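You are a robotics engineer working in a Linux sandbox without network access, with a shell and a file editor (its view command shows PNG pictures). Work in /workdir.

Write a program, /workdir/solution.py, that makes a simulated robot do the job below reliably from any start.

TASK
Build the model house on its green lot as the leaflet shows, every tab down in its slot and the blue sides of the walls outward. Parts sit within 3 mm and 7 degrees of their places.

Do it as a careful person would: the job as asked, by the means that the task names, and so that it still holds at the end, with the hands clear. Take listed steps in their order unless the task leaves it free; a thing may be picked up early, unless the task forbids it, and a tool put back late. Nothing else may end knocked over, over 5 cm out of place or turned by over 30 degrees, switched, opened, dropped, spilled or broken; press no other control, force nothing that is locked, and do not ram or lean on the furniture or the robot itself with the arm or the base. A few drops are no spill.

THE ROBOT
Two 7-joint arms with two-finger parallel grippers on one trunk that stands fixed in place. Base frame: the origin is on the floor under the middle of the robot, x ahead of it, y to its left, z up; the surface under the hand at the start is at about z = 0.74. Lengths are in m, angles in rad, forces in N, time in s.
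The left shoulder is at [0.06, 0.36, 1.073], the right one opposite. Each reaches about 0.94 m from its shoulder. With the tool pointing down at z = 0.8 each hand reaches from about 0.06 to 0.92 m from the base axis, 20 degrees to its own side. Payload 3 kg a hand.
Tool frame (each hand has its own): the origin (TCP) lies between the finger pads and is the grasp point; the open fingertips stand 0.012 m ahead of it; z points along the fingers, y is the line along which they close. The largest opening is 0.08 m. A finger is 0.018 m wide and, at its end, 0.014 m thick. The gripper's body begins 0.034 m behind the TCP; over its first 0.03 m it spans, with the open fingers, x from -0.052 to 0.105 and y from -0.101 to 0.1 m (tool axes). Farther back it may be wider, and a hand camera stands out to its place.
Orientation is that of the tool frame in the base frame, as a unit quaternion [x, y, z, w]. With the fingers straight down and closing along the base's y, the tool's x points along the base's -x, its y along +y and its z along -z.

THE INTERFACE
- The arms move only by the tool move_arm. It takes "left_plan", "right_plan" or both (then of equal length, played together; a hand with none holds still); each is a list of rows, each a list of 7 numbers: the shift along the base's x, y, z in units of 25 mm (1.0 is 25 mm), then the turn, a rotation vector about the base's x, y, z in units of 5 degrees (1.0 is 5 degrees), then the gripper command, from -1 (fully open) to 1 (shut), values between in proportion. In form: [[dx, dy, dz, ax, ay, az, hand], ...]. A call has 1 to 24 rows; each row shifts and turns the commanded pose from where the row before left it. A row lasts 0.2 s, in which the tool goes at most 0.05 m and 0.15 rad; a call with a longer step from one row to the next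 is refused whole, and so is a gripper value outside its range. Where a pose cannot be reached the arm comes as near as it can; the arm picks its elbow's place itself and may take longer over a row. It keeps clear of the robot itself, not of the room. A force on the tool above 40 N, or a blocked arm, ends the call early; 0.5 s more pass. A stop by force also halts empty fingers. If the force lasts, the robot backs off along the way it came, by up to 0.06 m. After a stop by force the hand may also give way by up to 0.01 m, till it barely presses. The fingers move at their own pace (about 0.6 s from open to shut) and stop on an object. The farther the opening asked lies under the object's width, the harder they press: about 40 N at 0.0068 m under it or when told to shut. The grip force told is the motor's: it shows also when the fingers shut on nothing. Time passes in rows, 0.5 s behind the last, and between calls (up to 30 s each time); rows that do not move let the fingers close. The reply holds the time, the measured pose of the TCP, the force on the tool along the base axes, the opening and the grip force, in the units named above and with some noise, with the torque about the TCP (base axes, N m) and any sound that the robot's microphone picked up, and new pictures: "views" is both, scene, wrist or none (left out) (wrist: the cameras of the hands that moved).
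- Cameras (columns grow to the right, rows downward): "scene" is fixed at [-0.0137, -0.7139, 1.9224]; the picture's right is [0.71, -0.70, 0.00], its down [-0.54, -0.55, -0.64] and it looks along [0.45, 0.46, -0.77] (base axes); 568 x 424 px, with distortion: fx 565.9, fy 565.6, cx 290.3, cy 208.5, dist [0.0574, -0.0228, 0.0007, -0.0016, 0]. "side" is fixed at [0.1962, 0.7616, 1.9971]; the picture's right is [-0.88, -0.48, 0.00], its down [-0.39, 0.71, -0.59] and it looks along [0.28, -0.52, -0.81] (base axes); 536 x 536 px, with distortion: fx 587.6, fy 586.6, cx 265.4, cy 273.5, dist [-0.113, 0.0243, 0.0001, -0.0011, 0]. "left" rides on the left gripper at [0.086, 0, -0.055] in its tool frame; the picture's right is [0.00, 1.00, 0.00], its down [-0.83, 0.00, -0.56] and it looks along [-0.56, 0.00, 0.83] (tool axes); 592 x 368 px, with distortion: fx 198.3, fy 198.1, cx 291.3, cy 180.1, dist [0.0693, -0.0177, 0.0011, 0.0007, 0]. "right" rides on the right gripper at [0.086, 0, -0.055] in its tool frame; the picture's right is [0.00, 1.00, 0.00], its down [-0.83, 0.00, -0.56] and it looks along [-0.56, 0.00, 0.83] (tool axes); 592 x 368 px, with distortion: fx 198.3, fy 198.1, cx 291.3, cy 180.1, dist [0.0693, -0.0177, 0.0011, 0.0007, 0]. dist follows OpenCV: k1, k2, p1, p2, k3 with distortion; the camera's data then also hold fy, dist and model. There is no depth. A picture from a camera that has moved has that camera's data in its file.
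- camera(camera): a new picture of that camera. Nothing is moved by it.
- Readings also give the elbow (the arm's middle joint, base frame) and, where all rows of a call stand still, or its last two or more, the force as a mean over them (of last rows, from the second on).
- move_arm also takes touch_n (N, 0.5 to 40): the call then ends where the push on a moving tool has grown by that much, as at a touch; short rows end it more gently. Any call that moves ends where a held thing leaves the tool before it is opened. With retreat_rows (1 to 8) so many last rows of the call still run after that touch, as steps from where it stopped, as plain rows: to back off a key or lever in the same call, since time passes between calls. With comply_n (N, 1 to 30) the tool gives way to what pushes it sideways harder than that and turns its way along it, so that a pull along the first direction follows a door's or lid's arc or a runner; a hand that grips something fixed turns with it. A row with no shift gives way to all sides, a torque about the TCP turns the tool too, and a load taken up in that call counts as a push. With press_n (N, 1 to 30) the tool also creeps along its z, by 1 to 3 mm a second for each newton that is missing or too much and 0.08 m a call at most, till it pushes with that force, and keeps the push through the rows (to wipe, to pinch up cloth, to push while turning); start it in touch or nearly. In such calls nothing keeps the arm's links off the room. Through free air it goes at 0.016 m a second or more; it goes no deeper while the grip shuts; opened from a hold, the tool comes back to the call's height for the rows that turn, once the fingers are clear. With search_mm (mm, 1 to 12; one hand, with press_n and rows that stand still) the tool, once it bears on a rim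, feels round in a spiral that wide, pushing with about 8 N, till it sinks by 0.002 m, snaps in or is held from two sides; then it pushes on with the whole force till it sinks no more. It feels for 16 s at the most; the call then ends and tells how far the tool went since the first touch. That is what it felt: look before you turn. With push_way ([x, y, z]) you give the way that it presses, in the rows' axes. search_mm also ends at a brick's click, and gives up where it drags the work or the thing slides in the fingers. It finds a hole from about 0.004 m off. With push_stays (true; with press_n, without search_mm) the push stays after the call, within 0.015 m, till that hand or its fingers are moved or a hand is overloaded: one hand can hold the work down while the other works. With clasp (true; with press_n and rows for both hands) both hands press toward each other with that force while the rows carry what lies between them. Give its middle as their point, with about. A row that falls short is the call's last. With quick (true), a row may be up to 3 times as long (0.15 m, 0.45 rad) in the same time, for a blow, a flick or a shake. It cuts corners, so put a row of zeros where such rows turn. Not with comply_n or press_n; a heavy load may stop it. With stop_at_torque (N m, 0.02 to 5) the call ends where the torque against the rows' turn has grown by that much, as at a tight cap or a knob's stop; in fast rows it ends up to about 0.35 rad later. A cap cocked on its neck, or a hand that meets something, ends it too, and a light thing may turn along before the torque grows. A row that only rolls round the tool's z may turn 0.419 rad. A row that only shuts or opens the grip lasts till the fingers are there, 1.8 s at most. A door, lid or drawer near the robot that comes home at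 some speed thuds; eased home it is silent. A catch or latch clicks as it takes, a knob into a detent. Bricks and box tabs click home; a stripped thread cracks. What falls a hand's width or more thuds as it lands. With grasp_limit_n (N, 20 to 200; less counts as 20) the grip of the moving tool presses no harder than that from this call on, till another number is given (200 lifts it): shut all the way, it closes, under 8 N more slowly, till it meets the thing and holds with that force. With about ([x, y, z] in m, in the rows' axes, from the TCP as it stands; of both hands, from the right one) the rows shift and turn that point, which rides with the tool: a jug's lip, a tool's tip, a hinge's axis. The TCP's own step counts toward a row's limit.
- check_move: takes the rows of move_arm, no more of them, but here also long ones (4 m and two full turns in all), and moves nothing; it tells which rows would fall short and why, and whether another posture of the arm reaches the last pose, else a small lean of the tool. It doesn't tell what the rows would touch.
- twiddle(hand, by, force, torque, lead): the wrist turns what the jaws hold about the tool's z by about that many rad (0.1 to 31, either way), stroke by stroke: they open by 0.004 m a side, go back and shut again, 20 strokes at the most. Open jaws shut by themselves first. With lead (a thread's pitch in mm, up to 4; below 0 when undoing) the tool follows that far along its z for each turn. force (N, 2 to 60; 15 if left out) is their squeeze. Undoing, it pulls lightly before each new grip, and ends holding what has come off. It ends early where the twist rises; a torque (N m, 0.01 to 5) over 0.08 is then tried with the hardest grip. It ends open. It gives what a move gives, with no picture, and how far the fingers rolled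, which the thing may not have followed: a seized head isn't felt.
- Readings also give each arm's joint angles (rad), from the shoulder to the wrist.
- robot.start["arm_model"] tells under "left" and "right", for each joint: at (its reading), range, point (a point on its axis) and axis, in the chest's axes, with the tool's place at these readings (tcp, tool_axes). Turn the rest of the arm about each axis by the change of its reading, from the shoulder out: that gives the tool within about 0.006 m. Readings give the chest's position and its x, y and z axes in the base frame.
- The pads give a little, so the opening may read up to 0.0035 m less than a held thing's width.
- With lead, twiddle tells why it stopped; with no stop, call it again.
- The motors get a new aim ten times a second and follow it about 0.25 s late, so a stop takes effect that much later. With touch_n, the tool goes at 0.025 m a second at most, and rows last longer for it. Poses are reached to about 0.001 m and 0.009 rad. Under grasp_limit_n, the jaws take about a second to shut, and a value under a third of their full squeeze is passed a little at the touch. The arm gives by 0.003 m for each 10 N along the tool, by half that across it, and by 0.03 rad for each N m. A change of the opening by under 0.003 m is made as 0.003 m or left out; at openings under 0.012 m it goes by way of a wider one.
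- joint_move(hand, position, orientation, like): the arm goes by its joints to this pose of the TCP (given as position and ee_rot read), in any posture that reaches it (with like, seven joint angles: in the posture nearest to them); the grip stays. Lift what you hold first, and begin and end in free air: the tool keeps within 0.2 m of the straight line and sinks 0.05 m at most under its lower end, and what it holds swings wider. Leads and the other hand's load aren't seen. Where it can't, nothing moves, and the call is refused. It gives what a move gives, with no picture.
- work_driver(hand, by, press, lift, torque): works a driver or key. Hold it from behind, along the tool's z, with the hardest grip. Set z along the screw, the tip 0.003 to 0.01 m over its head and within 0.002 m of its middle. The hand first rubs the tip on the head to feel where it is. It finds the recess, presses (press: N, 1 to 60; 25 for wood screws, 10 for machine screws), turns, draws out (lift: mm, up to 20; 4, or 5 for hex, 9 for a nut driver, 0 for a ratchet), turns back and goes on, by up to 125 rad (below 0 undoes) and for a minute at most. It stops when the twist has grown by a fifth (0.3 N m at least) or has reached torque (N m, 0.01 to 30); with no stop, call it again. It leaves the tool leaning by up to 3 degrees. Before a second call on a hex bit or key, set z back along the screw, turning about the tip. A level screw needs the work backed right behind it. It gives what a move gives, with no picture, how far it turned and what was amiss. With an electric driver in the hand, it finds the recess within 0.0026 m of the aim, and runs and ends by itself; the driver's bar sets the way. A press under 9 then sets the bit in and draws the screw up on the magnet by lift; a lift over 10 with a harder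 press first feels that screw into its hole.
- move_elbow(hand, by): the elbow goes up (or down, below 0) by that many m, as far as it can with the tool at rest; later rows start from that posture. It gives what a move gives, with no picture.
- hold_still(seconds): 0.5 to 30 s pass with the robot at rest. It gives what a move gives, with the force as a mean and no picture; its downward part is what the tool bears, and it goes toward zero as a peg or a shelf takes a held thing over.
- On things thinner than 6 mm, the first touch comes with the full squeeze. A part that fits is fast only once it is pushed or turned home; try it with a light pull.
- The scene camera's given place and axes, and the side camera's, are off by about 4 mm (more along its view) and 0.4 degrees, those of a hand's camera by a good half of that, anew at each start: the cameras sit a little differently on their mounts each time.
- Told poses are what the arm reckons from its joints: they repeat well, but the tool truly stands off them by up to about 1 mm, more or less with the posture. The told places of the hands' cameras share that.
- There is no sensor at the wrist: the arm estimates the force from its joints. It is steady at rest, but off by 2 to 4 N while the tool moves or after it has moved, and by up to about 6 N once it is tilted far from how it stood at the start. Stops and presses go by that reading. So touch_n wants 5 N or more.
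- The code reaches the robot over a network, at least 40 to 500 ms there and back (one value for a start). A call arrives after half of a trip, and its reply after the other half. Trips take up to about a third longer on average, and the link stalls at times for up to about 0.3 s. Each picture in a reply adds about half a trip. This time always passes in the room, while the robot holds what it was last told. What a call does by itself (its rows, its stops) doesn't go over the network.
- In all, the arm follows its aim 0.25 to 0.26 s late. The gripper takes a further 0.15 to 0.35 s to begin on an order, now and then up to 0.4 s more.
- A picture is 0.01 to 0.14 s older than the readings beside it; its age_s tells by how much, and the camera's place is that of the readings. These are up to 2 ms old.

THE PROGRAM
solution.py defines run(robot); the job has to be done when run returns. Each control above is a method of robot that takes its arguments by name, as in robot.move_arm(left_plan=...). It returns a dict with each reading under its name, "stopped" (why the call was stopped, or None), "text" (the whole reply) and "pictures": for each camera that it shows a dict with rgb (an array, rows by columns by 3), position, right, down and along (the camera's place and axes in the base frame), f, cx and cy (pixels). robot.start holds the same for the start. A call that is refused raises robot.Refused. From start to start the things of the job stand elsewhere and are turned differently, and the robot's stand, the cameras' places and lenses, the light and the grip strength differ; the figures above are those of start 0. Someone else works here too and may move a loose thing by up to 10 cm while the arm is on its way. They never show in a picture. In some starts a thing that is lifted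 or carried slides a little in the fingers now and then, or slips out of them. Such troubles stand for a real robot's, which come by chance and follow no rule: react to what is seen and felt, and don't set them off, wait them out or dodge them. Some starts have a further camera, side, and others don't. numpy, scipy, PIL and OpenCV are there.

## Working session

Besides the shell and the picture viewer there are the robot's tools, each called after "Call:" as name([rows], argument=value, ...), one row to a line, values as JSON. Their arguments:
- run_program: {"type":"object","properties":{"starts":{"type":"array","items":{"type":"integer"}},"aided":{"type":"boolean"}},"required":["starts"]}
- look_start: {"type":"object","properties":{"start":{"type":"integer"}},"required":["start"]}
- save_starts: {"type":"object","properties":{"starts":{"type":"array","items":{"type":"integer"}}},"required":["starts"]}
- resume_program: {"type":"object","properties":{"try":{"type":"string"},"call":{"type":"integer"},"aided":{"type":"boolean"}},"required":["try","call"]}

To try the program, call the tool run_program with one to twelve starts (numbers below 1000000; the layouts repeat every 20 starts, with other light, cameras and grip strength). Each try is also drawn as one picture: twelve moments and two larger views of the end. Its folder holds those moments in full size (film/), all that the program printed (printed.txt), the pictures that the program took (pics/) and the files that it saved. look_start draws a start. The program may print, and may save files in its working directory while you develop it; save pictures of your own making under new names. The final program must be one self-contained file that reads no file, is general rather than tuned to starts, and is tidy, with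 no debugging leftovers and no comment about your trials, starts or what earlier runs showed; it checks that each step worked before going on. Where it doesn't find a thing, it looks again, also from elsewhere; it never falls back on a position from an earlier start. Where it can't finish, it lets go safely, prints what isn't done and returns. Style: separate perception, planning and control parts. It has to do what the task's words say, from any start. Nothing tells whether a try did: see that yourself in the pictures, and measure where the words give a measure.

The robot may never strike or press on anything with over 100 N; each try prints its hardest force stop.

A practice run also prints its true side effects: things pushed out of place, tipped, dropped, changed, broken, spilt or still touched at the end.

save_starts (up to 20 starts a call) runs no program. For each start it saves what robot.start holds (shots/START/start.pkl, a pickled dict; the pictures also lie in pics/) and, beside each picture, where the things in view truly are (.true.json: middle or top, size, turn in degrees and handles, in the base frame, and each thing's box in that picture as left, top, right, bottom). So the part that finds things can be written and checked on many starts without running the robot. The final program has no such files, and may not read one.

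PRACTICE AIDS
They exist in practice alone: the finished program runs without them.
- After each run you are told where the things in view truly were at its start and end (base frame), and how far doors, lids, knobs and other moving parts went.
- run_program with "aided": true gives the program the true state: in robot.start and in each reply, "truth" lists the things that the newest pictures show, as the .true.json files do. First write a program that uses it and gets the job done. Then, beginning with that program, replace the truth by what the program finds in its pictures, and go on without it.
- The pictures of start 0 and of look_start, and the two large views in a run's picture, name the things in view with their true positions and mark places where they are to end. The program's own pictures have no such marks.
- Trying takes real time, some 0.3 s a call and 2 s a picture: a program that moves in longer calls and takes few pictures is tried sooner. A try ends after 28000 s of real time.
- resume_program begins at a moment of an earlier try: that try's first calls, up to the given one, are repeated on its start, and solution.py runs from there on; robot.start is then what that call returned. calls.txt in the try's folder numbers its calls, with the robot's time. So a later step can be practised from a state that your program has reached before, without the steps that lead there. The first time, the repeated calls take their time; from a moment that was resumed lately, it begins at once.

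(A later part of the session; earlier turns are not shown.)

```bash
cd /workdir; wc -l src/*; cat src/d_planning.py
```

```text
   210 src/a_geometry.py
   324 src/b_kit.py
   791 src/c_perception.py
   740 src/d_planning.py
   200 src/e_control.py
   502 src/f_job.py
  2767 total


# =============================================================================================
# Planning
# =============================================================================================

MARGINS = {FINGER: 0.8 * MM, PALM: 2.5 * MM, WRIST: 10 * MM, LIMB: 10 * MM}
WIDEST = 79 * MM
BACK_OFF = 45 * MM
ARM_BERTH = 12 * MM
LEEWAY = 1.8 * MM
STAND_OFF = 6 * MM


class Setback(Exception):
    """Something did not go as planned; the step is taken up again from what is then seen."""


class Impasse(Exception):
    """The job cannot be taken any further."""


def likeness(poses, other, distance):
    """From 1 down to 0: how much each pose is like another, given the distance at which that fades."""
    return np.exp(-(((poses - other)[..., :3, :] / (0.6, 0.6, 0.6, distance)) ** 2).sum((-1, -2)))


class Arm:
    """Reach and shape of one arm, taken to work with its elbow up."""
    HAND_BALLS = np.array([(0, 85, -67), (0, -85, -67), (93, 0, -67), (0, 0, -134)]) * MM
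    BALL_RADII = np.array([37, 37, 25, 88, 80, 68, 68, 68]) * MM

    def __init__(self, name, start):
        model = start['arm_model'][name]
        points, axes = np.array(model['point']), np.array(model['axis'])
        hand = np.array(model['tcp']) - points[4]
        self.name, self.first_angles = name, np.array(model['at'])
        self.points, self.axes = start['chest position'] + points @ start['chest axes'], axes @ start['chest axes']
        self.shoulder = self.points[0]
        self.upper, self.fore = np.linalg.norm([points[3] - points[0], points[4] - points[3]], axis=1)
        self.kink = np.arccos(abs(unit(points[4] - points[3]) @ axes[4]))
        self.hand_length, self.wrist_offset = abs(hand @ axes[6]), np.linalg.norm(np.cross(hand, axes[6]))
        self.roll_middle = -np.mean(model['range'][6]) * (axes[6] @ model['tool_axes'][2])
        self.roll_limit = np.ptp(model['range'][6]) / 2
        self.side = np.sign(self.shoulder[1])
        self.parking = shift(0.36, 0.5 * self.side, 1.1) @ turn(EY, np.pi)
        self.parked = self.shape(self.parking, WIDEST)
        self.balked = []

    def links(self, positions, along):
        """Wrist, elbow and wrist angles with the tool at these positions, pointing along these directions."""
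        heel = positions - self.hand_length * along
        forearm = unit(unit(heel - self.shoulder) - 0.6 * EZ)
        untwisted = np.cross(unit(np.cross(heel - self.shoulder, EZ)), along)
        for _ in range(4):
            aslant = forearm - dot(forearm, along)[..., None] * along
            overbent = (dot(aslant, untwisted) < 0) & (dot(forearm, along) > 0.85)
            outward = unit(np.where(overbent[..., None], -aslant, aslant) + 0.03 * untwisted)
            wrist = heel - self.wrist_offset * outward
            stretch = np.linalg.norm(wrist - self.shoulder, axis=-1, keepdims=True)
            line = (wrist - self.shoulder) / stretch
            up = unit(EZ - line * line[..., 2:])
            rise, dip = [np.arccos(np.clip((a ** 2 + stretch ** 2 - b ** 2) / (2 * a * stretch), -1, 1))
                         for a, b in ((self.upper, self.fore), (self.fore, self.upper))]
            forearm = np.cos(dip + self.kink) * line - np.sin(dip + self.kink) * up
        hinge = np.cross(outward, along)
        return SimpleNamespace(
            wrist=wrist, elbow=self.shoulder + self.upper * (np.cos(rise) * line + np.sin(rise) * up), hinge=hinge,
            outward=outward, spare=self.upper + self.fore - stretch[..., 0],
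            bend=np.arctan2(dot(forearm, outward), dot(forearm, along)),
            twist=np.arccos(np.clip(dot(np.cross(up, line), hinge), -1, 1)))

    def links_at(self, angles):
        """Wrist, elbow and the wrist's hinge at these joint angles."""
        moved = [np.eye(4)]
        for point, axis, change in zip(self.points, self.axes, angles - self.first_angles):
            moved.append(moved[-1] @ shift(point) @ turn(axis, change) @ shift(-point))
        return SimpleNamespace(wrist=apply(moved[5], self.points[5]), elbow=apply(moved[3], self.points[3]),
                               hinge=moved[5][:3, :3] @ self.axes[5])

    def plain_posture(self, tool):
        """Joint angles like those at the start, with the whole arm turned toward the tool."""
        way, angles = tool[:3, 3] - self.shoulder, self.first_angles * (1, 1, 0, 1, 0, 1, 1)
        angles[0] = np.arctan2(way[1], way[0]) * self.axes[0, 2]
        return angles

    def roll(self, tools, links):
        """The last joint's angle from the middle of its range."""
        side = tools[..., :3, 0]
        angle = np.arctan2(-dot(side, links.hinge), -dot(side, links.outward))
        return (angle - self.roll_middle + np.pi) % (2 * np.pi) - np.pi

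    def strain(self, tools):
        """How awkward these tool poses are for the arm, more so near those it balked at; infinite where it cannot take them."""
        links = self.links(tools[..., :3, 3], tools[..., :3, 2])
        roll = np.abs(self.roll(tools, links)) / self.roll_limit
        way = links.wrist - self.shoulder
        inward = np.arctan2(-self.side * way[..., 1], way[..., 0])
        able = ((links.spare > 0.006) & (links.spare < 0.485) & (links.bend > -0.45) & (links.bend < 2.7)
                & (links.twist < np.where(links.bend > 0.15, 2.0, 0.5)) & (roll < 0.93)
                & (links.wrist[..., 0] > 0.2) & (inward < 64 * DEG))
        strain = (1.5 * np.exp(-np.abs(links.spare) / 0.015) + np.exp((links.spare - 0.46) / 0.04)
                  + np.exp((inward - 60 * DEG) / (7 * DEG))
                  + 2 * np.exp(-np.maximum(links.bend, 0) / 0.22) + 0.5 * links.twist ** 2 + 0.2 * roll ** 2 + 1.5 * roll ** 12)
        return np.where(able, strain + sum(2 * likeness(tools, goal, 0.07) for goal in self.balked), np.inf)

    def sweep(self, start, goal):
        """Tool poses on a straight line, turning the way round that the last joint allows."""
        ends = np.array([start, goal])
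        rolls = self.roll(ends, self.links(ends[:, :3, 3], ends[:, :3, 2])) + self.roll_middle
        swing = max(abs(rolls[1] - rolls[0]), angle_between(start, goal))
        count = int(max(distance_between(start, goal) / 0.02, swing / 0.14)) + 1
        share = np.arange(1, count + 1)[:, None] / count
        positions = start[:3, 3] + share * (goal[:3, 3] - start[:3, 3])
        veer = goal[:3, 2] - start[:3, 2]
        along = unit(start[:3, 2] + share * veer - 0.3 * share * (1 - share) * np.linalg.norm(veer) * EZ)
        links, angles = self.links(positions, along), rolls[0] + share * (rolls[1] - rolls[0])
        side = -np.cos(angles) * links.outward - np.sin(angles) * links.hinge
        tools = frames(np.cross(along, side), along, positions)
        return [tool for a, b in zip([start, *tools], tools) for tool in between(a, b, 0.025, 0.18)]

    def spine(self, tools):
        """The middles of balls that roughly fill the hand and the forearm, for many tool poses."""
        links = self.links(tools[:, :3, 3], tools[:, :3, 2])
        forearm = links.wrist[:, None] + np.linspace(0, 1, 4)[:, None] * (links.elbow - links.wrist)[:, None]
        return np.concatenate([self.HAND_BALLS @ tools[:, :3, :3].transpose(0, 2, 1) + tools[:, None, :3, 3], forearm], 1)

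    def shape(self, tool, opening, angles=None):
        """The arm's parts with the tool at this pose, fingers first."""
        links = self.links(tool[:3, 3], tool[:3, 2]) if angles is None else self.links_at(angles)
        limbs = [Thing(LIMB, shift(far) @ bring(EZ, near - far))
                 for far, near in ((links.wrist, links.elbow), (links.elbow, self.shoulder))]
        return [*gripper(tool, opening), Thing(WRIST, shift(links.wrist) @ bring(EZ, links.hinge)), *limbs]


def gripper(tool, opening):
    return [*fingers(tool, opening), Thing(PALM, tool)]


def backed(tool, distance):
    return tool @ shift(0, 0, -distance)


def landmarks(kind, at):
    """A few points spread over a thing, for a camera to aim at."""
    return apply(at, kind.skin.point[:40].astype(float))


class Obstacles:
    """Things to keep clear of, the table under them if one is given, and an arm to give a wider berth."""

    def __init__(self, things, table=None, arm=()):
        self.things, self.floor = [*things, *arm], table.height if table else -np.inf
        self.berths = np.repeat([0, ARM_BERTH], [len(things), len(arm)])
        self.middles = np.array([thing.middle for thing in self.things]).reshape(-1, 3)
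        self.radii = np.array([thing.kind.body.radius for thing in self.things])

    def room(self, movers, plenty=6 * MM, enough=0):
        """The least clearance that the movers have beyond their margins, told between `enough` and `plenty`."""
        least = plenty
        for mover in movers:
            body, margin = mover.kind.body, MARGINS.get(mover.kind, 0)
            least = min(least, lowest(mover.kind, mover.pose) - self.floor - margin)
            rough = body.distance(apply(inverse(mover.pose), self.middles)) - self.radii - self.berths
            for k in np.flatnonzero(rough < least + margin):
                if least < enough:
                    return least
                thing, spare = self.things[k], margin + self.berths[k]
                within = max(least + spare, 0) + 0.1 * MM
                least = min(least, gap(body, mover.pose, thing.kind.body, thing.pose, within) - spare)
        return least

    def hidden(self, points, eye):
        hidden = np.zeros(len(points), bool)
        way = points.mean(0) - eye
        nearest = eye + np.clip((self.middles - eye) @ way / (way @ way), 0, 1)[:, None] * way
        spread = np.linalg.norm(points - points.mean(0), axis=1).max()
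        for k in np.flatnonzero(np.linalg.norm(self.middles - nearest, axis=1) < self.radii + spread):
            inward = inverse(self.things[k].pose)
            hidden |= self.things[k].kind.body.hides(apply(inward, points), apply(inward, eye), 1 * MM)
        return hidden


def arms_clear(one, other):
    """Whether two arms' shapes keep well apart, leaving aside how close their grippers come to each other."""
    return min(Obstacles(a[3:]).room(b[2:], 0.015) for a, b in ((one, other), (other, one))) >= 0.015


class Grasps:
    """Ways to hold a part: tool poses in its frame, the widths held, and what speaks against each."""

    # Points on the gripper's leading surfaces; the last column tells which finger they ride with.
    PROBES = np.array(
        [(x, y, -34, 0) for x in (-17, 17) for y in range(-100, 101, 10)]
        + [(*corner, 0) for corner in box(17, 101, (-100, -100)) [::2] + box((-52, 110), 15, (-80, -48))]
        + [(x, side * y, z, side) for side in (-1, 1) for x in (-9, 9) for y, z in ((3, 12), (17, 12), (29, -22))],
        np.float32)

    def __init__(self, poses, widths, costs):
        self.poses, self.widths, self.costs = np.array(poses), np.array(widths), np.array(costs)

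    def unlike(self, failed):
        """The same grasps, with those marked down that are like the failed ones."""
        return Grasps(self.poses, self.widths, self.costs + sum(1.5 * likeness(self.poses, grasp, 12 * MM) for grasp in failed))

    def probes(self, tools, chosen):
        points = self.PROBES[:, :3] * np.float32(MM) + (
            self.widths[chosen, None] / 2 * self.PROBES[:, 3])[..., None].astype(np.float32) * EY.astype(np.float32)
        tools = tools.astype(np.float32)
        return points @ tools[:, :3, :3].transpose(0, 2, 1) + tools[:, None, :3, 3]


@lru_cache(None)
def grasps_of(kind):
    poses, widths, costs = [], [], []
    weight, angles = kind.skin.point.mean(0), np.arange(24)[:, None] * 15 * DEG
    for point, axis, width in kind.grips:
        point = np.array(point) * MM
        first = EY if abs(axis[2]) > 0.99 else unit(axis * axis[2] - EZ)
        along = np.cos(angles) * first + np.sin(angles) * np.cross(axis, first)
        lever = np.linalg.norm((point - weight) * (1, 1, 0.3))
        for back in (0, 4 * MM, 8 * MM, 10.8 * MM):
            for tool in frames(axis, along, point - back * along):
                x, y, z = np.abs(apply(inverse(tool), kind.body.wire) - (0, 0, -70 * MM)).T
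                if not ((x < 20 * MM) & (y < 103 * MM) & (z < 38 * MM)).any():
                    poses += [tool, tool @ HALF_TURN[1]]
                    widths += [width * MM] * 2
                    costs += [lever / 0.025 + 0.8 * (back / 0.01) ** 2] * 2
    return Grasps(poses, widths, costs)


class Destination:
    """Poses in which a part may be let go, and what speaks against each.

    side:      where the part comes in from
    blindness: how much of it is hidden there along each of the sight lines
    twins:     further turns in which a part that is already held may take these poses
    """

    def __init__(self, seats, costs, side=np.zeros(3), blindness=np.zeros(len(SIGHT_LINES)), twins=np.eye(4)[None]):
        self.seats, self.costs = np.array(seats), np.array(costs, float)
        self.side, self.blindness, self.twins = side, blindness, twins


def in_order(costs, tries):
    """Indices of the finite costs, cheapest first."""
    order = np.argsort(costs, axis=None)[:tries]
    return zip(*np.unravel_index(order[np.isfinite(costs.take(order))], costs.shape))


def cheapest(plans, among):
    """The cheapest of the first few plans, or None."""
    return min(itertools.islice(filter(None, plans), among), key=lambda plan: plan.cost, default=None)


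def is_novel(grasp, tried, limit):
    """Whether there is room for one more try, and this grasp is unlike the earlier ones."""
    return len(tried) < limit and not any(
        distance_between(grasp, other) < 6 * MM and angle_between(grasp, other) < 0.4 for other in tried)


def tightness(room):
    return 1.5 * (1 - room / (6 * MM)) ** 2


class Transfer:
    """Plans how one part gets from where it is to a destination: in one hand, or handed to the other."""

    def __init__(self, world, arms, part, destination, failed_grasps):
        self.world, self.arms, self.part, self.destination = world, arms, part, destination
        self.scene = Obstacles(world.known(part), world.table)
        self.scenes = {arm: Obstacles(world.known(part), world.table, other.parked) for arm, other in zip(arms, arms[::-1])}
        self.relief = Relief(world.known(part), world.table)
        self.relief.heights = cv2.erode(self.relief.heights, np.ones((3, 3), np.uint8))
        self.itself = Obstacles([Thing(part.kind, np.eye(4))])
        self.grasps = grasps_of(part.kind).unlike(failed_grasps)
        for name in ('seat_costs', 'openings', 'can_pick', 'can_place', 'offers'):
            setattr(self, name, lru_cache(None)(getattr(self, name)))

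    def rough_costs(self, arm, at, grasps):
        """What speaks against each grasp with the part at this pose, by the quick tests alone."""
< truncated lines 290-481 >
...ift(strokes[k]) @ part.pose, 0.01, 1)
                if table.inset(apply(slid[-1], part.kind.body.middle)) > min(0.1, table.inset(part.middle)) and all(
                        others.room([Thing(part.kind, shift(2 * MM * EZ) @ at)]) >= least for at in slid):
                    plan = cheapest(self.pushers(strokes[k]), 12)
                    if plan:
                        plan.cost += costs[k]
                        yield plan

        return cheapest(plans(), 6)

    def pushers(self, stroke):
        """Tool poses behind the part, upright and low ones first, from which shut fingers can push it by this stroke."""
        points, way = apply(self.part.pose, self.part.kind.skin.point.astype(float)), unit(stroke)
        weight, across, stroke = points.mean(0), np.cross(EZ, way), stroke + STAND_OFF * way
        in_line, itself = points[np.abs((points - weight) @ across) < 12 * MM], Obstacles([self.part])
        for lean, tips in itertools.product(np.array([0, 20, 40]) * DEG, np.array([2, 6, 12, 18, 24, 30, 37]) * MM):
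            level = points[:, 2].min() + tips
            if not (in_line[:, 2] > level + 2 * MM).any():
                continue
            behind = frames(-across, -np.cos(lean) * EZ - np.sin(lean) * way, weight)
            behind[2, 3] += level - lowest(FINGER, behind)
            ahead = (in_line[in_line[:, 2] > level - 1 * MM] - behind[:3, 3]) @ behind[:3, 0] - FINGER.body.high[0]
            behind = shift((ahead.min() / np.cos(lean) - STAND_OFF) * way) @ behind
            for arm, tool in itertools.product(self.arms, behind @ HALF_TURN):
                rooms = list(itertools.takewhile(lambda room: room is not None, (
                    self.way_room(arm, shift(share * stroke) @ tool, 0, 0.03 * EZ) for share in (0, 0.5, 1))))
                if len(rooms) == 3 and all(itself.room(gripper(backed(tool, back), 0)) >= 0 for back in (0, 0.02)):
                    yield SimpleNamespace(arm=arm, tool=tool, stroke=stroke,
                                          cost=arm.strain(tool) + tightness(min(rooms)) + 20 * tips + lean)


MEETING_TURNS = np.array([bring(EZ, way) @ spin for way in sphere_points(60) if way[2] < 0.2 for spin in ANY_TURN[::2]])


def seat_on_lot(world, part, step):
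    """The destination of one step of the leaflet."""
    kind, at, side = step
    stops, side = [np.eye(4), *kind.leans], world.lot.pose[:3, :2] @ side * 14 * MM
    screens, points = Obstacles(world.known(part)), landmarks(kind, shift(side + 0.024 * EZ) @ world.lot.pose @ at)
    return Destination([world.lot.pose @ at @ stop @ twin for stop in stops for twin in kind.twins],
                       np.repeat(1.5 * np.arange(len(stops)), len(kind.twins)), side,
                       np.array([screens.hidden(points, points.mean(0) + 0.11 * way).mean() for way in SIGHT_LINES]))


def wobble(kind, rest):
    """What speaks against leaving a thing in this orientation: how easily it topples, and how far."""
    corners, weight = apply(rest, kind.body.corners), apply(rest, kind.skin.point.mean(0))
    heights = [apply(other, kind.skin.point.mean(0))[2] - lowest(kind, other) for other in (rest, *kind.rests)]
    foot = corners[corners[:, 2] < corners[:, 2].min() + 0.5 * MM] - weight
    lean = np.arctan2(max(min((foot @ spin[:3, 0]).max() for spin in ANY_TURN), 0), heights[0])
    return (heights[0] - min(heights)) / (8 * MM) * np.exp(-lean / (4 * DEG))


def ground_poses(world, part, count, *stances):
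    """Poses in which a part could be left on the bare table, away from everything and the edges, and their costs."""
    table, kind = world.table, part.kind
    spots = table.grid((table.low[0] + 0.09, table.low[1] + 0.15), (0.76, table.high[1] - 0.15), 0.05).reshape(-1, 3)
    free = np.min([thing.kind.body.distance(apply(inverse(thing.pose), spots + 0.005 * EZ))
                   for thing in world.known(part)], 0) - kind.body.radius
    costs = np.linalg.norm((spots - part.middle)[:, :2], axis=1) + 5 * np.exp(-free / 0.03)
    chosen = np.argsort(costs)[:count]
    poses, drawbacks = [], []
    for rest in [*(nearest_rest(kind, rest, part.pose) for rest in kind.rests), *stances]:
        lying = np.array(ANY_TURN[::3]) @ shift(-apply(rest, kind.body.middle) * (1, 1, 0) - lowest(kind, rest) * EZ) @ rest
        poses += [shift(spots[k]) @ at for k in chosen for at in lying]
        drawbacks += [np.repeat(costs[chosen], len(lying)) + wobble(kind, rest)]
    return np.array(poses), np.concatenate(drawbacks)


def best_destination(kind, poses, costs, count):
    chosen = [k for k, in in_order(costs, count)]
    return Destination(poses[chosen], costs[chosen], twins=kind.twins[::1 + len(kind.twins) // 12]) if chosen else None


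def free_ground(world, part, count):
    """Anywhere out of the way, if it can be lying much as it does now."""
    poses, costs = ground_poses(world, part, 6, pose(part.pose[:3, :3]))
    return best_destination(part.kind, poses, costs + 2 * np.linalg.norm(poses[:, 2, :3] - part.pose[2, :3], axis=1), count)


def staging_ground(onward):
    """Places on the table from which one hand can make this transfer."""
    poses, costs = ground_poses(onward.world, onward.part, 30)
    grasps, onward_costs = onward.grasps, []
    for arm in onward.arms:
        placing = onward.seat_costs(arm, grasps) + grasps.costs
        usable = list(itertools.islice((n for k, n in in_order(placing, 400) if onward.can_place(arm, k, n)), 40))
        if usable:
            some = Grasps(grasps.poses[usable], grasps.widths[usable], placing.min(0)[usable])
            onward_costs.append([(onward.rough_costs(arm, at, some) + some.costs).min() for at in poses])
    return best_destination(onward.part.kind, poses, costs + np.min(onward_costs, 0), 80) if onward_costs else None


class Approach:
    """The last stretch of a part's way into its slot; it follows the lot wherever that is seen to be."""

    def __init__(self, world, part, seat, side):
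        self.world, self.part, self.side, self.on_lot = world, part, side, inverse(world.lot.pose) @ seat
        scene, heights = Obstacles(world.known(part), world.table), np.arange(22, 130, 4) * MM
        self.height = next((height for height in heights if scene.room(
            [Thing(part.kind, shift(side) @ seat @ shift(0, 0, height))], 9 * MM) >= 8 * MM), heights[-1])
        self.hover = shift(side) @ seat @ shift(0, 0, self.height)
        self.leaning = self.on_lot[2, 2] < np.cos(2 * DEG)

    @property
    def seat(self):
        return nearest_twin(self.part.kind, self.world.lot.pose @ self.on_lot, self.part.pose)

    @property
    def offset(self):
        """Where the part is, in the axes of its seat."""
        return (inverse(self.seat) @ self.part.pose)[:3, 3]

    def at(self, rise, aside=0):
        return shift(aside * self.side) @ self.seat @ shift(0, 0, rise)


def burdens(world, part):
    """The other parts that would be carried along or upset if this one were lifted."""
    return [other for other in world.known(part) if other in world.parts and any(
        gap(part.kind.body, shift(0, 0, lift) @ part.pose, other.kind.body, other.pose) < -1.5 * MM
        for lift in (0.006, 0.012, 0.025, 0.04))]


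def plan_press(world, arms, part):
    """A tool pose in which the shut fingertips rest on top of a part, toward its higher end."""
    crest = apply(part.pose, part.kind.body.corners[part.kind.body.corners[:, 2] > part.kind.body.high[2] - 1 * MM])
    top = crest.mean(0) + min(np.ptp(crest[:, 2]) / (6 * MM), 0.5) * (crest[crest[:, 2].argmax()] - crest.mean(0))
    tools = shift(top + 12 * MM * EZ) @ turn(EY, np.pi) @ np.array(ANY_TURN)
    costs = np.array([arm.strain(tools) for arm in arms])

    def plans():
        for a, k in in_order(costs, 48):
            scene = Obstacles(world.known(part), world.table, arms[1 - a].parked)
            room = min(scene.room(arms[a].shape(backed(tools[k], back), 0)) for back in (-8 * MM, 0.02))
            if room >= 0:
                yield SimpleNamespace(arm=arms[a], tool=tools[k], cost=costs[a, k] + tightness(room))

    return cheapest(plans(), 10)


def separation(a, b):
    return distance_between(a, b) + 0.15 * angle_between(a, b)


class Router:
    """Finds a clear way for an arm between two tool poses; load is the held part, posed in the tool's frame.

    A route is two lists of legs, each leg a list of tool poses; between the two the fingers change their opening.
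    """

    def __init__(self, arm, load, scene, start, goal, openings):
        self.arm, self.load, self.scene, self.ends, self.openings = arm, load, scene, (start, goal), openings
        self.slacks = [min(self.room(end, opening, -1), 0) - 2 * MM for end, opening in zip(self.ends, openings)]

    def room(self, tool, opening, wanted):
        load = [Thing(self.load.kind, tool @ self.load.pose)] if self.load else []
        return self.scene.room(self.arm.shape(tool, opening) + load, max(wanted, 0), wanted)

    def clear(self, tools, opening, wanted):
        return all(self.room(tool, opening, wanted) >= wanted for tool in tools)

    def plan(self):
        """The route, or None."""
        return separation(*self.ends) < 0.08 and self.winding(0) or self.overhead() or self.winding(160)

    def overhead(self):
        """The lowest way back and up, across, then down and in."""
        def legs(*stops):
            return [between(a, b, 0.015, 1) for a, b in zip(stops, stops[1:]) if distance_between(a, b) > 1e-6]

        (start, goal), (opening, new_opening), arm = self.ends, self.openings, self.arm
        feet = [[end] + [backed(end, back) for back in (0.05, 0.1) if np.isfinite(arm.strain(backed(end, back)))]
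                for end in self.ends]
        far, strained = np.linalg.norm((goal - start)[:2, 3]) > 0.05, np.isinf(arm.strain(start))
        bottom = max(min(start[2, 3], goal[2, 3]), self.scene.floor + (0.12 if far and not self.load else 0))
        for wanted in (0.012, 0.004) if self.load else (0.022, 0.006):
            for first, last in [self.ends] if self.load else itertools.product(*feet):
                for height in np.arange(bottom, self.scene.floor + 0.42, 0.02):
                    up, over = [shift(0, 0, max(0, height - end[2, 3])) @ end for end in (first, last)]
                    across = [up, *arm.sweep(up, over)]
                    if (np.isfinite(arm.strain(np.array(across[len(across) // 4 * strained:]))).all()
                            and self.clear(across[::-1], new_opening, wanted)):
                        out, down = legs(start, first, up), legs(over, last, goal)
                        if (self.clear(sum(out, []), opening, self.slacks[0])
                                and self.clear(sum(down, []), new_opening, self.slacks[1])):
                            return out, [across[1:], *down]
                        break
        return None

    def winding(self, tries):
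        """A straight way, or else one found by growing a tree of free steps from each end."""
        early = self.clear(self.ends[:1], self.openings[1], self.slacks[0])
        opening = self.openings[1 if early else 0]

        def fits(tool):
            apart = np.array([separation(tool, end) for end in self.ends])
            wanted = min(0.01, *(self.slacks + 0.15 * apart))
            return (apart.min() < 0.03 or np.isfinite(self.arm.strain(tool))) and self.clear([tool], opening, wanted)

        def steps(a, b):
            return list(itertools.takewhile(fits, between(a, b, 0.008, 0.06)))

        def joins(a, b):
            return all(map(fits, between(a, b, 0.008, 0.06)))

        def grow(tree, target):
            branch = min(tree, key=lambda corners: separation(corners[-1], target))
            tree.append(branch + steps(branch[-1], target)[-1:])
            return tree[-1]

        rng, trees = np.random.default_rng(0), [[[end]] for end in self.ends]
        corners = list(self.ends) if joins(*self.ends) else None
        for side in np.arange(tries) % 2:
            if corners:
                break
            root = trees[side][rng.integers(len(trees[side]))][-1]
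            stray = (rng.normal(size=6) * (1, 1, 1, 4, 4, 4) + (0, 0, 0.5, 0, 0, 0)) * rng.choice([0.02, 0.05, 0.12])
            near = grow(trees[side], nudge(root, stray))
            far = grow(trees[1 - side], near[-1])
            if separation(near[-1], far[-1]) < 1e-5:
                corners = (near + far[-2::-1])[::1 - 2 * side]
        if not corners:
            return None
        legs, k = [], 0
        while k < len(corners) - 1:
            k = next((n for n in range(len(corners) - 1, k + 1, -1) if joins(corners[k], corners[n])), k + 1)
            legs.append([corners[k]])
        return ([], legs) if early else (legs, [])


def camera_tool(position, yaw, pitch):
    """The tool pose that puts the camera here, heading along yaw and pitched this far up from straight down."""
    axes = np.array([[0, 1, 0], [1, 0, 0], [0, 0, -1.0]]).T
    return shift(position) @ turn(EZ, yaw) @ turn(EY, -pitch) @ pose(axes) @ inverse(CAMERA_ON_TOOL)


@lru_cache(None)
def sight_poses():
    """Lines of sight onto the origin, and tool poses with the camera at the origin that look along them."""
    lines, tools, askew = [], [], []
    for azimuth, elevation, aside in itertools.product(np.arange(0, 360, 15) * DEG, np.array([24, 36, 48, 60, 74]) * DEG,
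                                                       (-28 * DEG, 0, 28 * DEG)):
        lines.append(np.r_[np.cos(elevation) * np.array([np.cos(azimuth), np.sin(azimuth)]), -np.sin(elevation)])
        tools.append(camera_tool(np.zeros(3), azimuth + aside, 104 * DEG - elevation))
        askew.append(abs(aside))
    return np.array(lines), np.array(tools), np.array(askew)


def plan_view(arm, start, points, distance, scene, screens, avoid=(), elevation=50, room=0.025, along=None):
    """A tool pose from which the camera sees these points, unlike the lines to avoid and much `along` an axis."""
    lines, tools, askew = [np.concatenate([array] * 3) for array in sight_poses()]
    ranges = np.repeat(distance * np.array([1, 1.18, 1.4]), len(lines) // 3)
    eyes = points.mean(0) - ranges[:, None] * lines
    tools[:, :3, 3] += eyes
    costs = (arm.strain(tools) + askew + 2 * (ranges / distance - 1) + (np.arcsin(-lines[:, 2]) / DEG - elevation) ** 2 / 900
             + np.linalg.norm(tools[:, :3, 3] - start[:3, 3], axis=1) + 0.1 * (3 - (tools * start)[:, :3, :3].sum((1, 2))))
    for line in avoid:
        costs += 3 * np.exp(-(np.arccos(np.clip(lines @ line, -1, 1)) / (35 * DEG)) ** 2)
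    if along is not None:
        costs += 6 * np.maximum(0.7 - np.abs(lines @ along), 0)

    def plans():
        for k, in in_order(costs, 600):
            if scene.room(arm.shape(tools[k], WIDEST), room, room) >= room:
                yield SimpleNamespace(arm=arm, tool=tools[k], cost=costs[k] + 5 * screens.hidden(points, eyes[k]).mean())

    return cheapest(plans(), 30)
```

```bash
cd /workdir; sed -n 286,485p src/d_planning.py
```

```text
        live = np.flatnonzero(np.isfinite(costs))
        points = grasps.probes(tools[live], live)
        costs[live[(points[..., 2] < self.relief.at(points) - 0.5 * MM).any(1)]] = np.inf
        return costs

    def seat_costs(self, arm, grasps):
        """The same for each seat of the destination, where the hand's camera should see the part."""
        eyes = (grasps.poses @ CAMERA_ON_TOOL)[:, :3, 3] - self.part.kind.body.middle
        return np.array([self.rough_costs(arm, seat, grasps) + cost
                         + 6 * self.destination.blindness[(eyes @ (SIGHT_LINES @ seat[:3, :3]).T).argmax(1)]
                         for seat, cost in zip(self.destination.seats, self.destination.costs)])

    def openings(self, n):
        """The openings, widest first, with which the gripper gets on and off the part in this grasp."""
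        grasp, width = self.grasps.poses[n], self.grasps.widths[n]
        if Obstacles([Thing(FINGER, finger.pose) for finger in fingers(grasp, width + 1.5 * MM)]).room(
                self.itself.things, 1 * MM) < 0:
            return []
        return [opening for opening in np.clip([width + 16 * MM, width + 9 * MM], 14 * MM, WIDEST)
                if all(self.itself.room(gripper(backed(grasp, back), opening), 1 * MM) >= 0
                       for back in (0, 0.012, 0.028))]

    def way_room(self, arm, tool, opening, aside, leeway=0):
        """The room for the hand at a tool pose, on its way back from there, and shifted aside; or None."""
        least = 6 * MM
        for at in (tool, backed(tool, 0.015), backed(tool, BACK_OFF), shift(aside) @ tool):
            if not np.isfinite(arm.strain(at)):
                return None
            least = min(least, self.scenes[arm].room(arm.shape(at, opening), enough=-leeway))
            if least < -leeway:
                return None
        return least

    def can_pick(self, arm, n):
        tool = self.part.pose @ self.grasps.poses[n]
        plans = []
        for opening in self.openings(n):
            room = self.way_room(arm, tool, opening, 0.03 * EZ)
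            if room is not None:
                slack = (opening - self.grasps.widths[n]) / 2
                plans.append(SimpleNamespace(arm=arm, grasp=self.grasps.poses[n], width=self.grasps.widths[n],
                                             opening=opening, cost=tightness(min(room, slack))))
        return cheapest(plans, 2)

    def can_place(self, arm, k, n):
        return self.openings(n) and self.placing(arm, k, self.grasps.poses[n], self.grasps.widths[n])

    def placing(self, arm, k, grasp, width, leeway=0):
        seat, opening = self.destination.seats[k], np.clip(width + 9 * MM, 14 * MM, WIDEST)
        room = self.way_room(arm, seat @ grasp, opening, self.destination.side + 0.03 * EZ, leeway)
        return None if room is None else SimpleNamespace(seat=seat, index=k, opening=opening, cost=tightness(room))

    def direct(self):
        """A grasp with which one hand can both take the part and put it in its place."""
        picks = np.array([self.rough_costs(arm, self.part.pose, self.grasps) for arm in self.arms]) + self.grasps.costs
        costs = picks[:, None] + np.array([self.seat_costs(arm, self.grasps) for arm in self.arms])

        def plans():
            for a, k, n in in_order(costs, 2500):
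                pick = self.can_pick(self.arms[a], n)
                place = pick and self.can_place(self.arms[a], k, n)
                if place:
                    yield SimpleNamespace(pick=pick, cost=costs[a, k, n] + pick.cost + place.cost)

        return cheapest(plans(), 14)

    def by_handover(self, relay=False):
        """A grasp with which one hand can take the part and pass it to the other."""
        costs = np.array([self.rough_costs(arm, self.part.pose, self.grasps) for arm in self.arms]) + self.grasps.costs

        def plans():
            tried = [[], []]
            for a, n in in_order(costs, 600):
                grasp = self.grasps.poses[n]
                pick = is_novel(grasp, tried[a], 6 if relay else 16) and self.can_pick(self.arms[a], n)
                if pick:
                    tried[a].append(grasp)
                    passing = self.handover(self.arms[a], grasp, pick.width, relay)
                    if passing:
                        yield SimpleNamespace(pick=pick, cost=costs[a, n] + pick.cost + passing.cost + 2.5)

        return cheapest(plans(), 2 if relay else 4)

    def pick(self):
        plans = [self.direct()]
        if not plans[0] or plans[0].cost > 7:
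            plans.append(self.by_handover())
        plan = cheapest(plans, 2) or self.by_handover(relay=True)
        return plan and plan.pick

    def place(self, arm, grasp, width):
        """The seat to which this arm can bring the part, held as it is."""
        twins = self.destination.twins
        costs = self.seat_costs(arm, Grasps(twins @ grasp, [width] * len(twins), [0] * len(twins)))

        def plans():
            for k, n in in_order(costs, 600):
                place = self.placing(arm, k, twins[n] @ grasp, width, LEEWAY)
                if place:
                    place.seat, place.cost = place.seat @ twins[n], place.cost + costs[k, n]
                    yield place

        return cheapest(plans(), 8)

    def handover(self, giver, grasp, width, relay=False):
        """Where the giver holds the part out, and how the other hand takes it: to place it, or in a relay to pass it back."""
        taker = next(arm for arm in self.arms if arm is not giver)
        seats = self.seat_costs(taker, self.grasps)
        relative = inverse(grasp) @ self.grasps.poses
        costs = (0 if relay else seats.min(0)) + self.grasps.costs + 0.8 * (relative[:, 2, 2] - 0.1) ** 2
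        live = np.flatnonzero(np.isfinite(costs))
        points = self.grasps.probes(relative[live], live)
        for piece in gripper(np.eye(4), width):
            distances = piece.kind.body.distance(apply(inverse(piece.pose), points.reshape(-1, 3)))
            costs[live[(distances.reshape(points.shape[:2]) < 3 * MM).any(1)]] = np.inf
        release = min(width + 9 * MM, WIDEST)
        holding = Obstacles(gripper(np.eye(4), width) + gripper(np.eye(4), release)[:2]
                            + gripper(shift(0, 0, -0.02), release) + gripper(shift(0, 0, -BACK_OFF), release))

        def onward(n):
            if relay:
                return self.handover(taker, self.grasps.poses[n], self.grasps.widths[n])
            return cheapest((self.can_place(taker, k, n) for k, in in_order(seats[:, n], 6)), 1)

        def plans():
            tried = []
            for n, in in_order(costs, 400 if relay else 150):
                for opening in self.openings(n)[:1] if is_novel(self.grasps.poses[n], tried, 16) else ():
                    room = min(holding.room(gripper(backed(relative[n], back), opening), 8 * MM)
                               for back in (0, 0.02, BACK_OFF)) - 2 * MM
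                    sequel = room >= 0 and onward(n)
                    if sequel or relay and room >= 0:
                        tried.append(self.grasps.poses[n])
                    meeting = sequel and self.meeting(giver, taker, relative[n], inverse(grasp), max(opening, release))
                    if meeting:
                        yield SimpleNamespace(
                            giver_tool=meeting.tool, grasp=self.grasps.poses[n], width=self.grasps.widths[n],
                            opening=opening, release=release,
                            cost=costs[n] + tightness(room) + sequel.cost + meeting.cost)

        return cheapest(plans(), 2 if relay else 4)

    def aloft_costs(self, arm, tools):
        """What speaks against holding the tool in these poses in free air, and the arm's spine in each."""
        costs = arm.strain(tools) + np.where(np.isfinite(arm.strain(backed(tools, BACK_OFF))), 0, np.inf)
        spines = arm.spine(tools)
        low = (spines[..., 2] - arm.BALL_RADII < self.relief.at(spines) + 0.025).any(1)
        return np.where(low | (tools[:, 2, 2] > 0.2), np.inf, costs), spines

    def offers(self, giver):
        """The poses in which a hand can hold something out, low over the table: tools, costs and spines."""
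        spots = np.array([(x, y, self.world.table.height + z) for x in (0.4, 0.5, 0.6)
                          for y in (-0.24, -0.12, 0, 0.12, 0.24) for z in (0.11, 0.15, 0.2, 0.27)])
        tools = np.vstack([shift(spot) @ MEETING_TURNS for spot in spots])
        costs, spines = self.aloft_costs(giver, tools)
        costs += 10 * (tools[:, 2, 3] + self.relief.at(tools[:, :3, 3]) - 2 * self.world.table.height - 0.11)
        return [array[costs < 4] for array in (tools, costs, spines)]

    def meeting(self, giver, taker, relative, load, opening):
        """A pose for the giver's tool in which both arms are at ease."""
        tools, costs, spines = self.offers(giver)
        takers_costs, takers_spines = self.aloft_costs(taker, tools @ relative)
        apart = np.linalg.norm(spines[:, 3:, None] - takers_spines[:, None, 4:], axis=3).min((1, 2))
        costs = np.where(apart > 0.17, costs + takers_costs, np.inf)
        for k, in in_order(costs, 40):
            tool, taking = tools[k], tools[k] @ relative
            movers = [*giver.shape(tool, opening), *taker.shape(taking, opening), Thing(self.part.kind, tool @ load)]
            if self.scene.room(movers, 0.02, 0.02) >= 0.02 and all(
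                    arms_clear(giver.shape(backed(tool, a), opening), taker.shape(backed(taking, b), opening))
                    for a, b in ((0, 0), (BACK_OFF, 0), (0, BACK_OFF))):
                return SimpleNamespace(tool=tool, cost=costs[k])
        return None

    def shove(self):
        """How the fingertips can push a part that is hemmed in or too far away to where it is easier to take."""
        part, table, others = self.part, self.world.table, Obstacles(self.world.known(self.part))
        least = min(others.room([Thing(part.kind, shift(2 * MM * EZ) @ part.pose)]), 0) - 0.5 * MM

        def ease(at):
            return 2 * np.log1p(max(np.isfinite(self.rough_costs(arm, at, self.grasps)).sum() for arm in self.arms))

        strokes = np.array([length * spin[:3, 0] for length in (0.03, 0.06, 0.1) for spin in ANY_TURN])
        gains = np.array([ease(shift(stroke) @ part.pose) for stroke in strokes]) - ease(part.pose)
        costs = np.where(gains > 0.2, 10 * np.linalg.norm(strokes, axis=1) - gains, np.inf)

        def plans():
            for k, in in_order(costs, len(costs)):
                slid = between(part.pose, shift(strokes[k]) @ part.pose, 0.01, 1)
                if table.inset(apply(slid[-1], part.kind.body.middle)) > min(0.1, table.inset(part.middle)) and all(
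                        others.room([Thing(part.kind, shift(2 * MM * EZ) @ at)]) >= least for at in slid):
                    plan = cheapest(self.pushers(strokes[k]), 12)
                    if plan:
                        plan.cost += costs[k]
                        yield plan

        return cheapest(plans(), 6)

    def pushers(self, stroke):
        """Tool poses behind the part, upright and low ones first, from which shut fingers can push it by this stroke."""
        points, way = apply(self.part.pose, self.part.kind.skin.point.astype(float)), unit(stroke)
```

```bash
cd /workdir; sed -n 1,260p src/f_job.py
```

```text
# =============================================================================================
# The job
# =============================================================================================

SURVEY_SPOTS = [(0.36, 0.17), (0.6, 0.17), (0.6, 0.46), (0.36, 0.46)]
OVERSHOOT = 3 * MM
ATTEMPTS = 12


class Scout:
    """Gets the hands about, and keeps the world up to date with what their cameras see."""

    def __init__(self, rig, world):
        self.rig, self.world = rig, world

    def try_travel(self, hand, goal, opening=None, close=False):
        """Take a hand to a pose, if there is a clear way; `close` lets it come right up to the other hand."""
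        things, other, table = self.world.known(hand.part), self.rig.other(hand).shape, self.world.table
        scene = Obstacles(things + other, table) if close else Obstacles(things, table, other)
        load = hand.part and Thing(hand.part.kind, inverse(hand.grasp))
        route = Router(hand.arm, load, scene, hand.tool, goal, (hand.width, opening or hand.width)).plan()
        if not route:
            return False
        if opening and abs(opening - hand.opening) > 2 * MM:
            hand.follow(route[0], TRAVEL)
            hand.set_opening(opening)
            route = route[1:]
        hand.follow(sum(route, []), CARRY if load else TRAVEL)
        hand.raise_elbow()
        return True

    def travel(self, hand, goal, opening=None, close=False):
        if not self.try_travel(hand, goal, opening, close):
            raise Setback('the %s hand has no clear way' % hand.name)

    def park(self, hand):
        """Take an empty hand out of the way. Returns whether it is there."""
        if hand.is_at(hand.arm.parking, 0.03, 5 * DEG):
            return True
        if hand.part or not self.try_travel(hand, hand.arm.parking, close=True):
            return False
        hand.unwind()
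        return True

    def go_alone(self, hand, goal, opening=None):
        """Take a hand to a pose, with the other one out of the way if it can be."""
        parked = self.park(self.rig.other(hand))
        if not self.try_travel(hand, goal, opening, close=not parked):
            self.park(hand)
            self.park(self.rig.other(hand))
            self.travel(hand, goal, opening, close=True)

    def picture(self, hand):
        return self.rig.picture(hand, self.world)

    def look_at(self, points, distance, earlier, subject, hands=None):
        """A view of these points, from another side than the earlier views."""
        world, plans = self.world, []
        avoid = [unit(points.mean(0) - view.camera[:3, 3]) for view in earlier]
        for hand in hands or [hand for hand in self.rig.hands if not hand.part]:
            other = self.rig.other(hand)
            scene = Obstacles(world.known(), world.table, other.shape if other.part else other.arm.parked)
            plans.append(plan_view(hand.arm, hand.tool, points, distance, scene, Obstacles(world.known(subject)), avoid,
                                   34 if subject.kind is CHERRY else 50))
        plan = cheapest(plans, 2)
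        if not plan:
            raise Setback('no camera can get a view')
        hand = self.rig.hand_of(plan.arm)
        self.go_alone(hand, plan.tool, WIDEST)
        return self.picture(hand)

    def look_round(self, thing, distance, hands=None, count=3):
        """Views of a thing from different sides."""
        views = []
        for _ in range(count):
            views.append(self.look_at(landmarks(thing.kind, thing.pose), distance, views, thing, hands))
        self.world.review(views)
        return views

    def post_observer(self, worker, points, stops, avoid):
        """Bring the other hand to where it looks at these points across the worker's pads, clear of its next stops."""
        world, hand = self.world, self.rig.other(worker)
        working = worker.shape + [piece for stop in stops for piece in worker.arm.shape(stop, worker.width + 0.01)]
        plan = plan_view(hand.arm, hand.tool, points, 0.24, Obstacles(world.known(), world.table, working),
                         Obstacles(world.known(worker.part) + worker.shape), avoid, 30, 0.014, worker.tool[:3, 1])
        return [hand] if plan and self.try_travel(hand, plan.tool, WIDEST) else []

    def sweep_table(self, pitch, yaw):
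        views = []
        for hand in self.rig.hands:
            if hand.part or hand.tool[2, 3] < self.world.table.height + 0.24 and not self.park(hand):
                raise Setback('the %s hand is not free to search' % hand.name)
            hand.set_opening(WIDEST)
        for x, y in SURVEY_SPOTS:
            self.rig.move_both([camera_tool((x, y * hand.arm.side, 1.1), yaw * hand.arm.side * DEG, pitch * DEG)
                                for hand in self.rig.hands])
            views += [self.picture(hand) for hand in self.rig.hands]
        return views

    def survey(self):
        """Find everything, and calibrate both cameras on the lot."""
        world, views = self.world, self.sweep_table(28, 0)
        world.table.find_edges(views)
        world.stand.pose = find_stand(views, world.table)
        self.find_all([world.lot], views)
        world.calibrate(views)
        self.find_all([world.rack, world.strip], views)
        world.fill_rack()
        self.find_all(sorted((part for part in world.parts if part.kind not in RACK_ORDER),
                             key=lambda part: -part.kind.skin.area), views)
        world.calibrate(views + [view for hand in self.rig.hands for view in self.look_round(world.lot, 0.22, [hand])])

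    def find_all(self, things, views):
        spots = [self.world.find(thing, views)[1] for thing in things]
        for thing, spot in zip(things, spots):
            if thing.pose is None and not (spot is not None and self.examine(thing, spot, 0.24, 0.15)):
                self.hunt(thing, views)

    def examine(self, thing, spot, distance, radius):
        """Look at a spot from several sides till the thing is found there. Returns the views, or None."""
        views = []
        for count in (2, 3, 5):
            points = spot + 0.03 * sphere_points(20) if thing.pose is None else landmarks(thing.kind, thing.pose)
            while len(views) < count:
                views.append(self.look_at(points, distance, views, thing))
            self.world.review(views, thing)
            sure, likeliest = self.world.find(thing, views, (spot, radius))
            if sure and (np.linalg.norm(likeliest - spot) < 0.04 and distance < 0.25 or count > 2):
                return views
            if likeliest is not None and (sure or count > 2):
                spot, distance = likeliest, 0.2
                if not sure:
                    self.world.forget(thing)
        return None

    def hunt(self, thing, views=None):
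        """Search the whole table for a thing, and look closer at the likeliest place."""
        for pitch, yaw in ((28, 0), (42, 35), (15, -35)):
            self.world.forget(thing)
            if not views:
                views = self.sweep_table(pitch, yaw)
                self.world.review(views)
            likeliest = self.world.find(thing, views)[1]
            if likeliest is not None and (views := self.examine(thing, likeliest, 0.24, 0.15)):
                return views
            views = None
        self.world.forget(thing)
        raise Impasse('the %s is not to be found' % thing.kind.name)

    def locate(self, thing, distance=0.2, radius=0.15):
        """Make sure where a thing is. Returns the views that show it."""
        return thing.pose is not None and self.examine(thing, thing.middle, distance, radius) or self.hunt(thing)


class Builder:
    """Works through the leaflet, looking before each move and checking after it."""

    def __init__(self, robot):
        self.rig, self.world = Rig(robot), World()
        self.scout, self.arms = Scout(self.rig, self.world), [hand.arm for hand in self.rig.hands]
        self.steps = dict(zip(self.world.parts, LEAFLET_STEPS))
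        self.failed_grasps = {part: [] for part in self.steps}
        self.failed_sights = {part: [] for part in self.steps}
        self.placed, self.flawed = [], set()

    def build(self):
        self.persist(self.scout.survey)
        for part in self.steps:
            if part.kind is ROOF:
                self.mend()
            self.persist(self.install, part)
            self.placed.append(part)
        self.mend()

    def mend(self):
        """Look the house over, and see again to every part that does not sit right and can still be got at."""
        self.flawed.clear()
        for part in self.persist(self.inspect):
            if self.persist(lambda: self.check(part, self.scout.look_round(part, 0.2))):
                continue
            if any(burden in self.placed for burden in burdens(self.world, part)):
                self.flawed.add(part)
            else:
                self.placed.remove(part)
                self.persist(self.install, part)
                self.placed.append(part)

    def persist(self, action, *arguments):
        """Try an action again and again, putting things straight after each setback."""
        setback = None
        for _ in range(ATTEMPTS):
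            try:
                if setback:
                    self.recover(setback)
                return action(*arguments)
            except Setback as latest:
                setback = latest
                print('setback:', setback)
        raise Impasse(setback)

    def recover(self, setback):
        """Open fingers that hold nothing, and look for what was dropped or lost."""
        for hand in self.rig.hands:
            if not hand.part and hand.opening == 0:
                hand.let_go(min(hand.width + 12 * MM, WIDEST))
        if isinstance(setback, Dropped):
            part = setback.part
            part.pose = Relief(self.world.known(part), self.world.table).rest(part.kind, part.pose[None])[0]
            self.scout.locate(part, 0.3, 0.3)
        if isinstance(setback, Lost) and not self.scout.examine(setback.thing, setback.thing.middle, 0.25, 0.15):
            self.free_hands()
            self.scout.hunt(setback.thing)

    def free_hands(self):
        for hand in self.rig.hands:
            if hand.part:
                self.put_down(hand.part)

    def seat(self, part):
        return self.world.lot.pose @ self.steps[part][1]

    def destination(self, part):
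        return seat_on_lot(self.world, part, self.steps[part])

    def transfer(self, part, destination):
        return Transfer(self.world, self.arms, part, destination, self.failed_grasps[part])

    def is_seated(self, part, slack=1.0):
        off = misfit(part, self.seat(part))
        return off.aside < 1.8 * MM * slack and off.rise < 1.4 * MM * slack and off.turned < 3.5 * DEG * slack

    def is_started(self, part, rise=6.5 * MM):
        off = misfit(part, self.seat(part))
        return off.aside < 2.8 * MM and off.rise < rise and off.turned < 12 * DEG

    def inspect(self):
        """The placed parts that a look round the house does not show seated."""
        views, doubtful = self.scout.look_round(self.world.lot, 0.25), []
        for part in self.placed:
            fit = self.world.fit_in_slot(part, nearest_twin(part.kind, self.seat(part), part.pose), views)
            if fit.covered > 500 and not (fit.good and self.is_seated(part, 1.3)):
                doubtful.append(part)
            part.pose = nearest_twin(part.kind, self.seat(part), part.pose)
        return doubtful

    def install(self, part):
        """Bring one part to its seat, from whatever state it is in."""
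        if not self.rig.holder(part):
            self.free_hands()
            views = self.scout.locate(part)
            if misfit(part, self.seat(part)).worst < 12 * MM and self.check(part, views):
                return
            self.fetch(part)
        place = self.arrange(part, self.destination(part))
        if not place:
            self.put_down(part, staging_ground(self.transfer(part, self.destination(part))))
            raise Setback('the %s has to be taken anew' % part.kind.name)
        watchers = self.insert(self.rig.holder(part), place)
```

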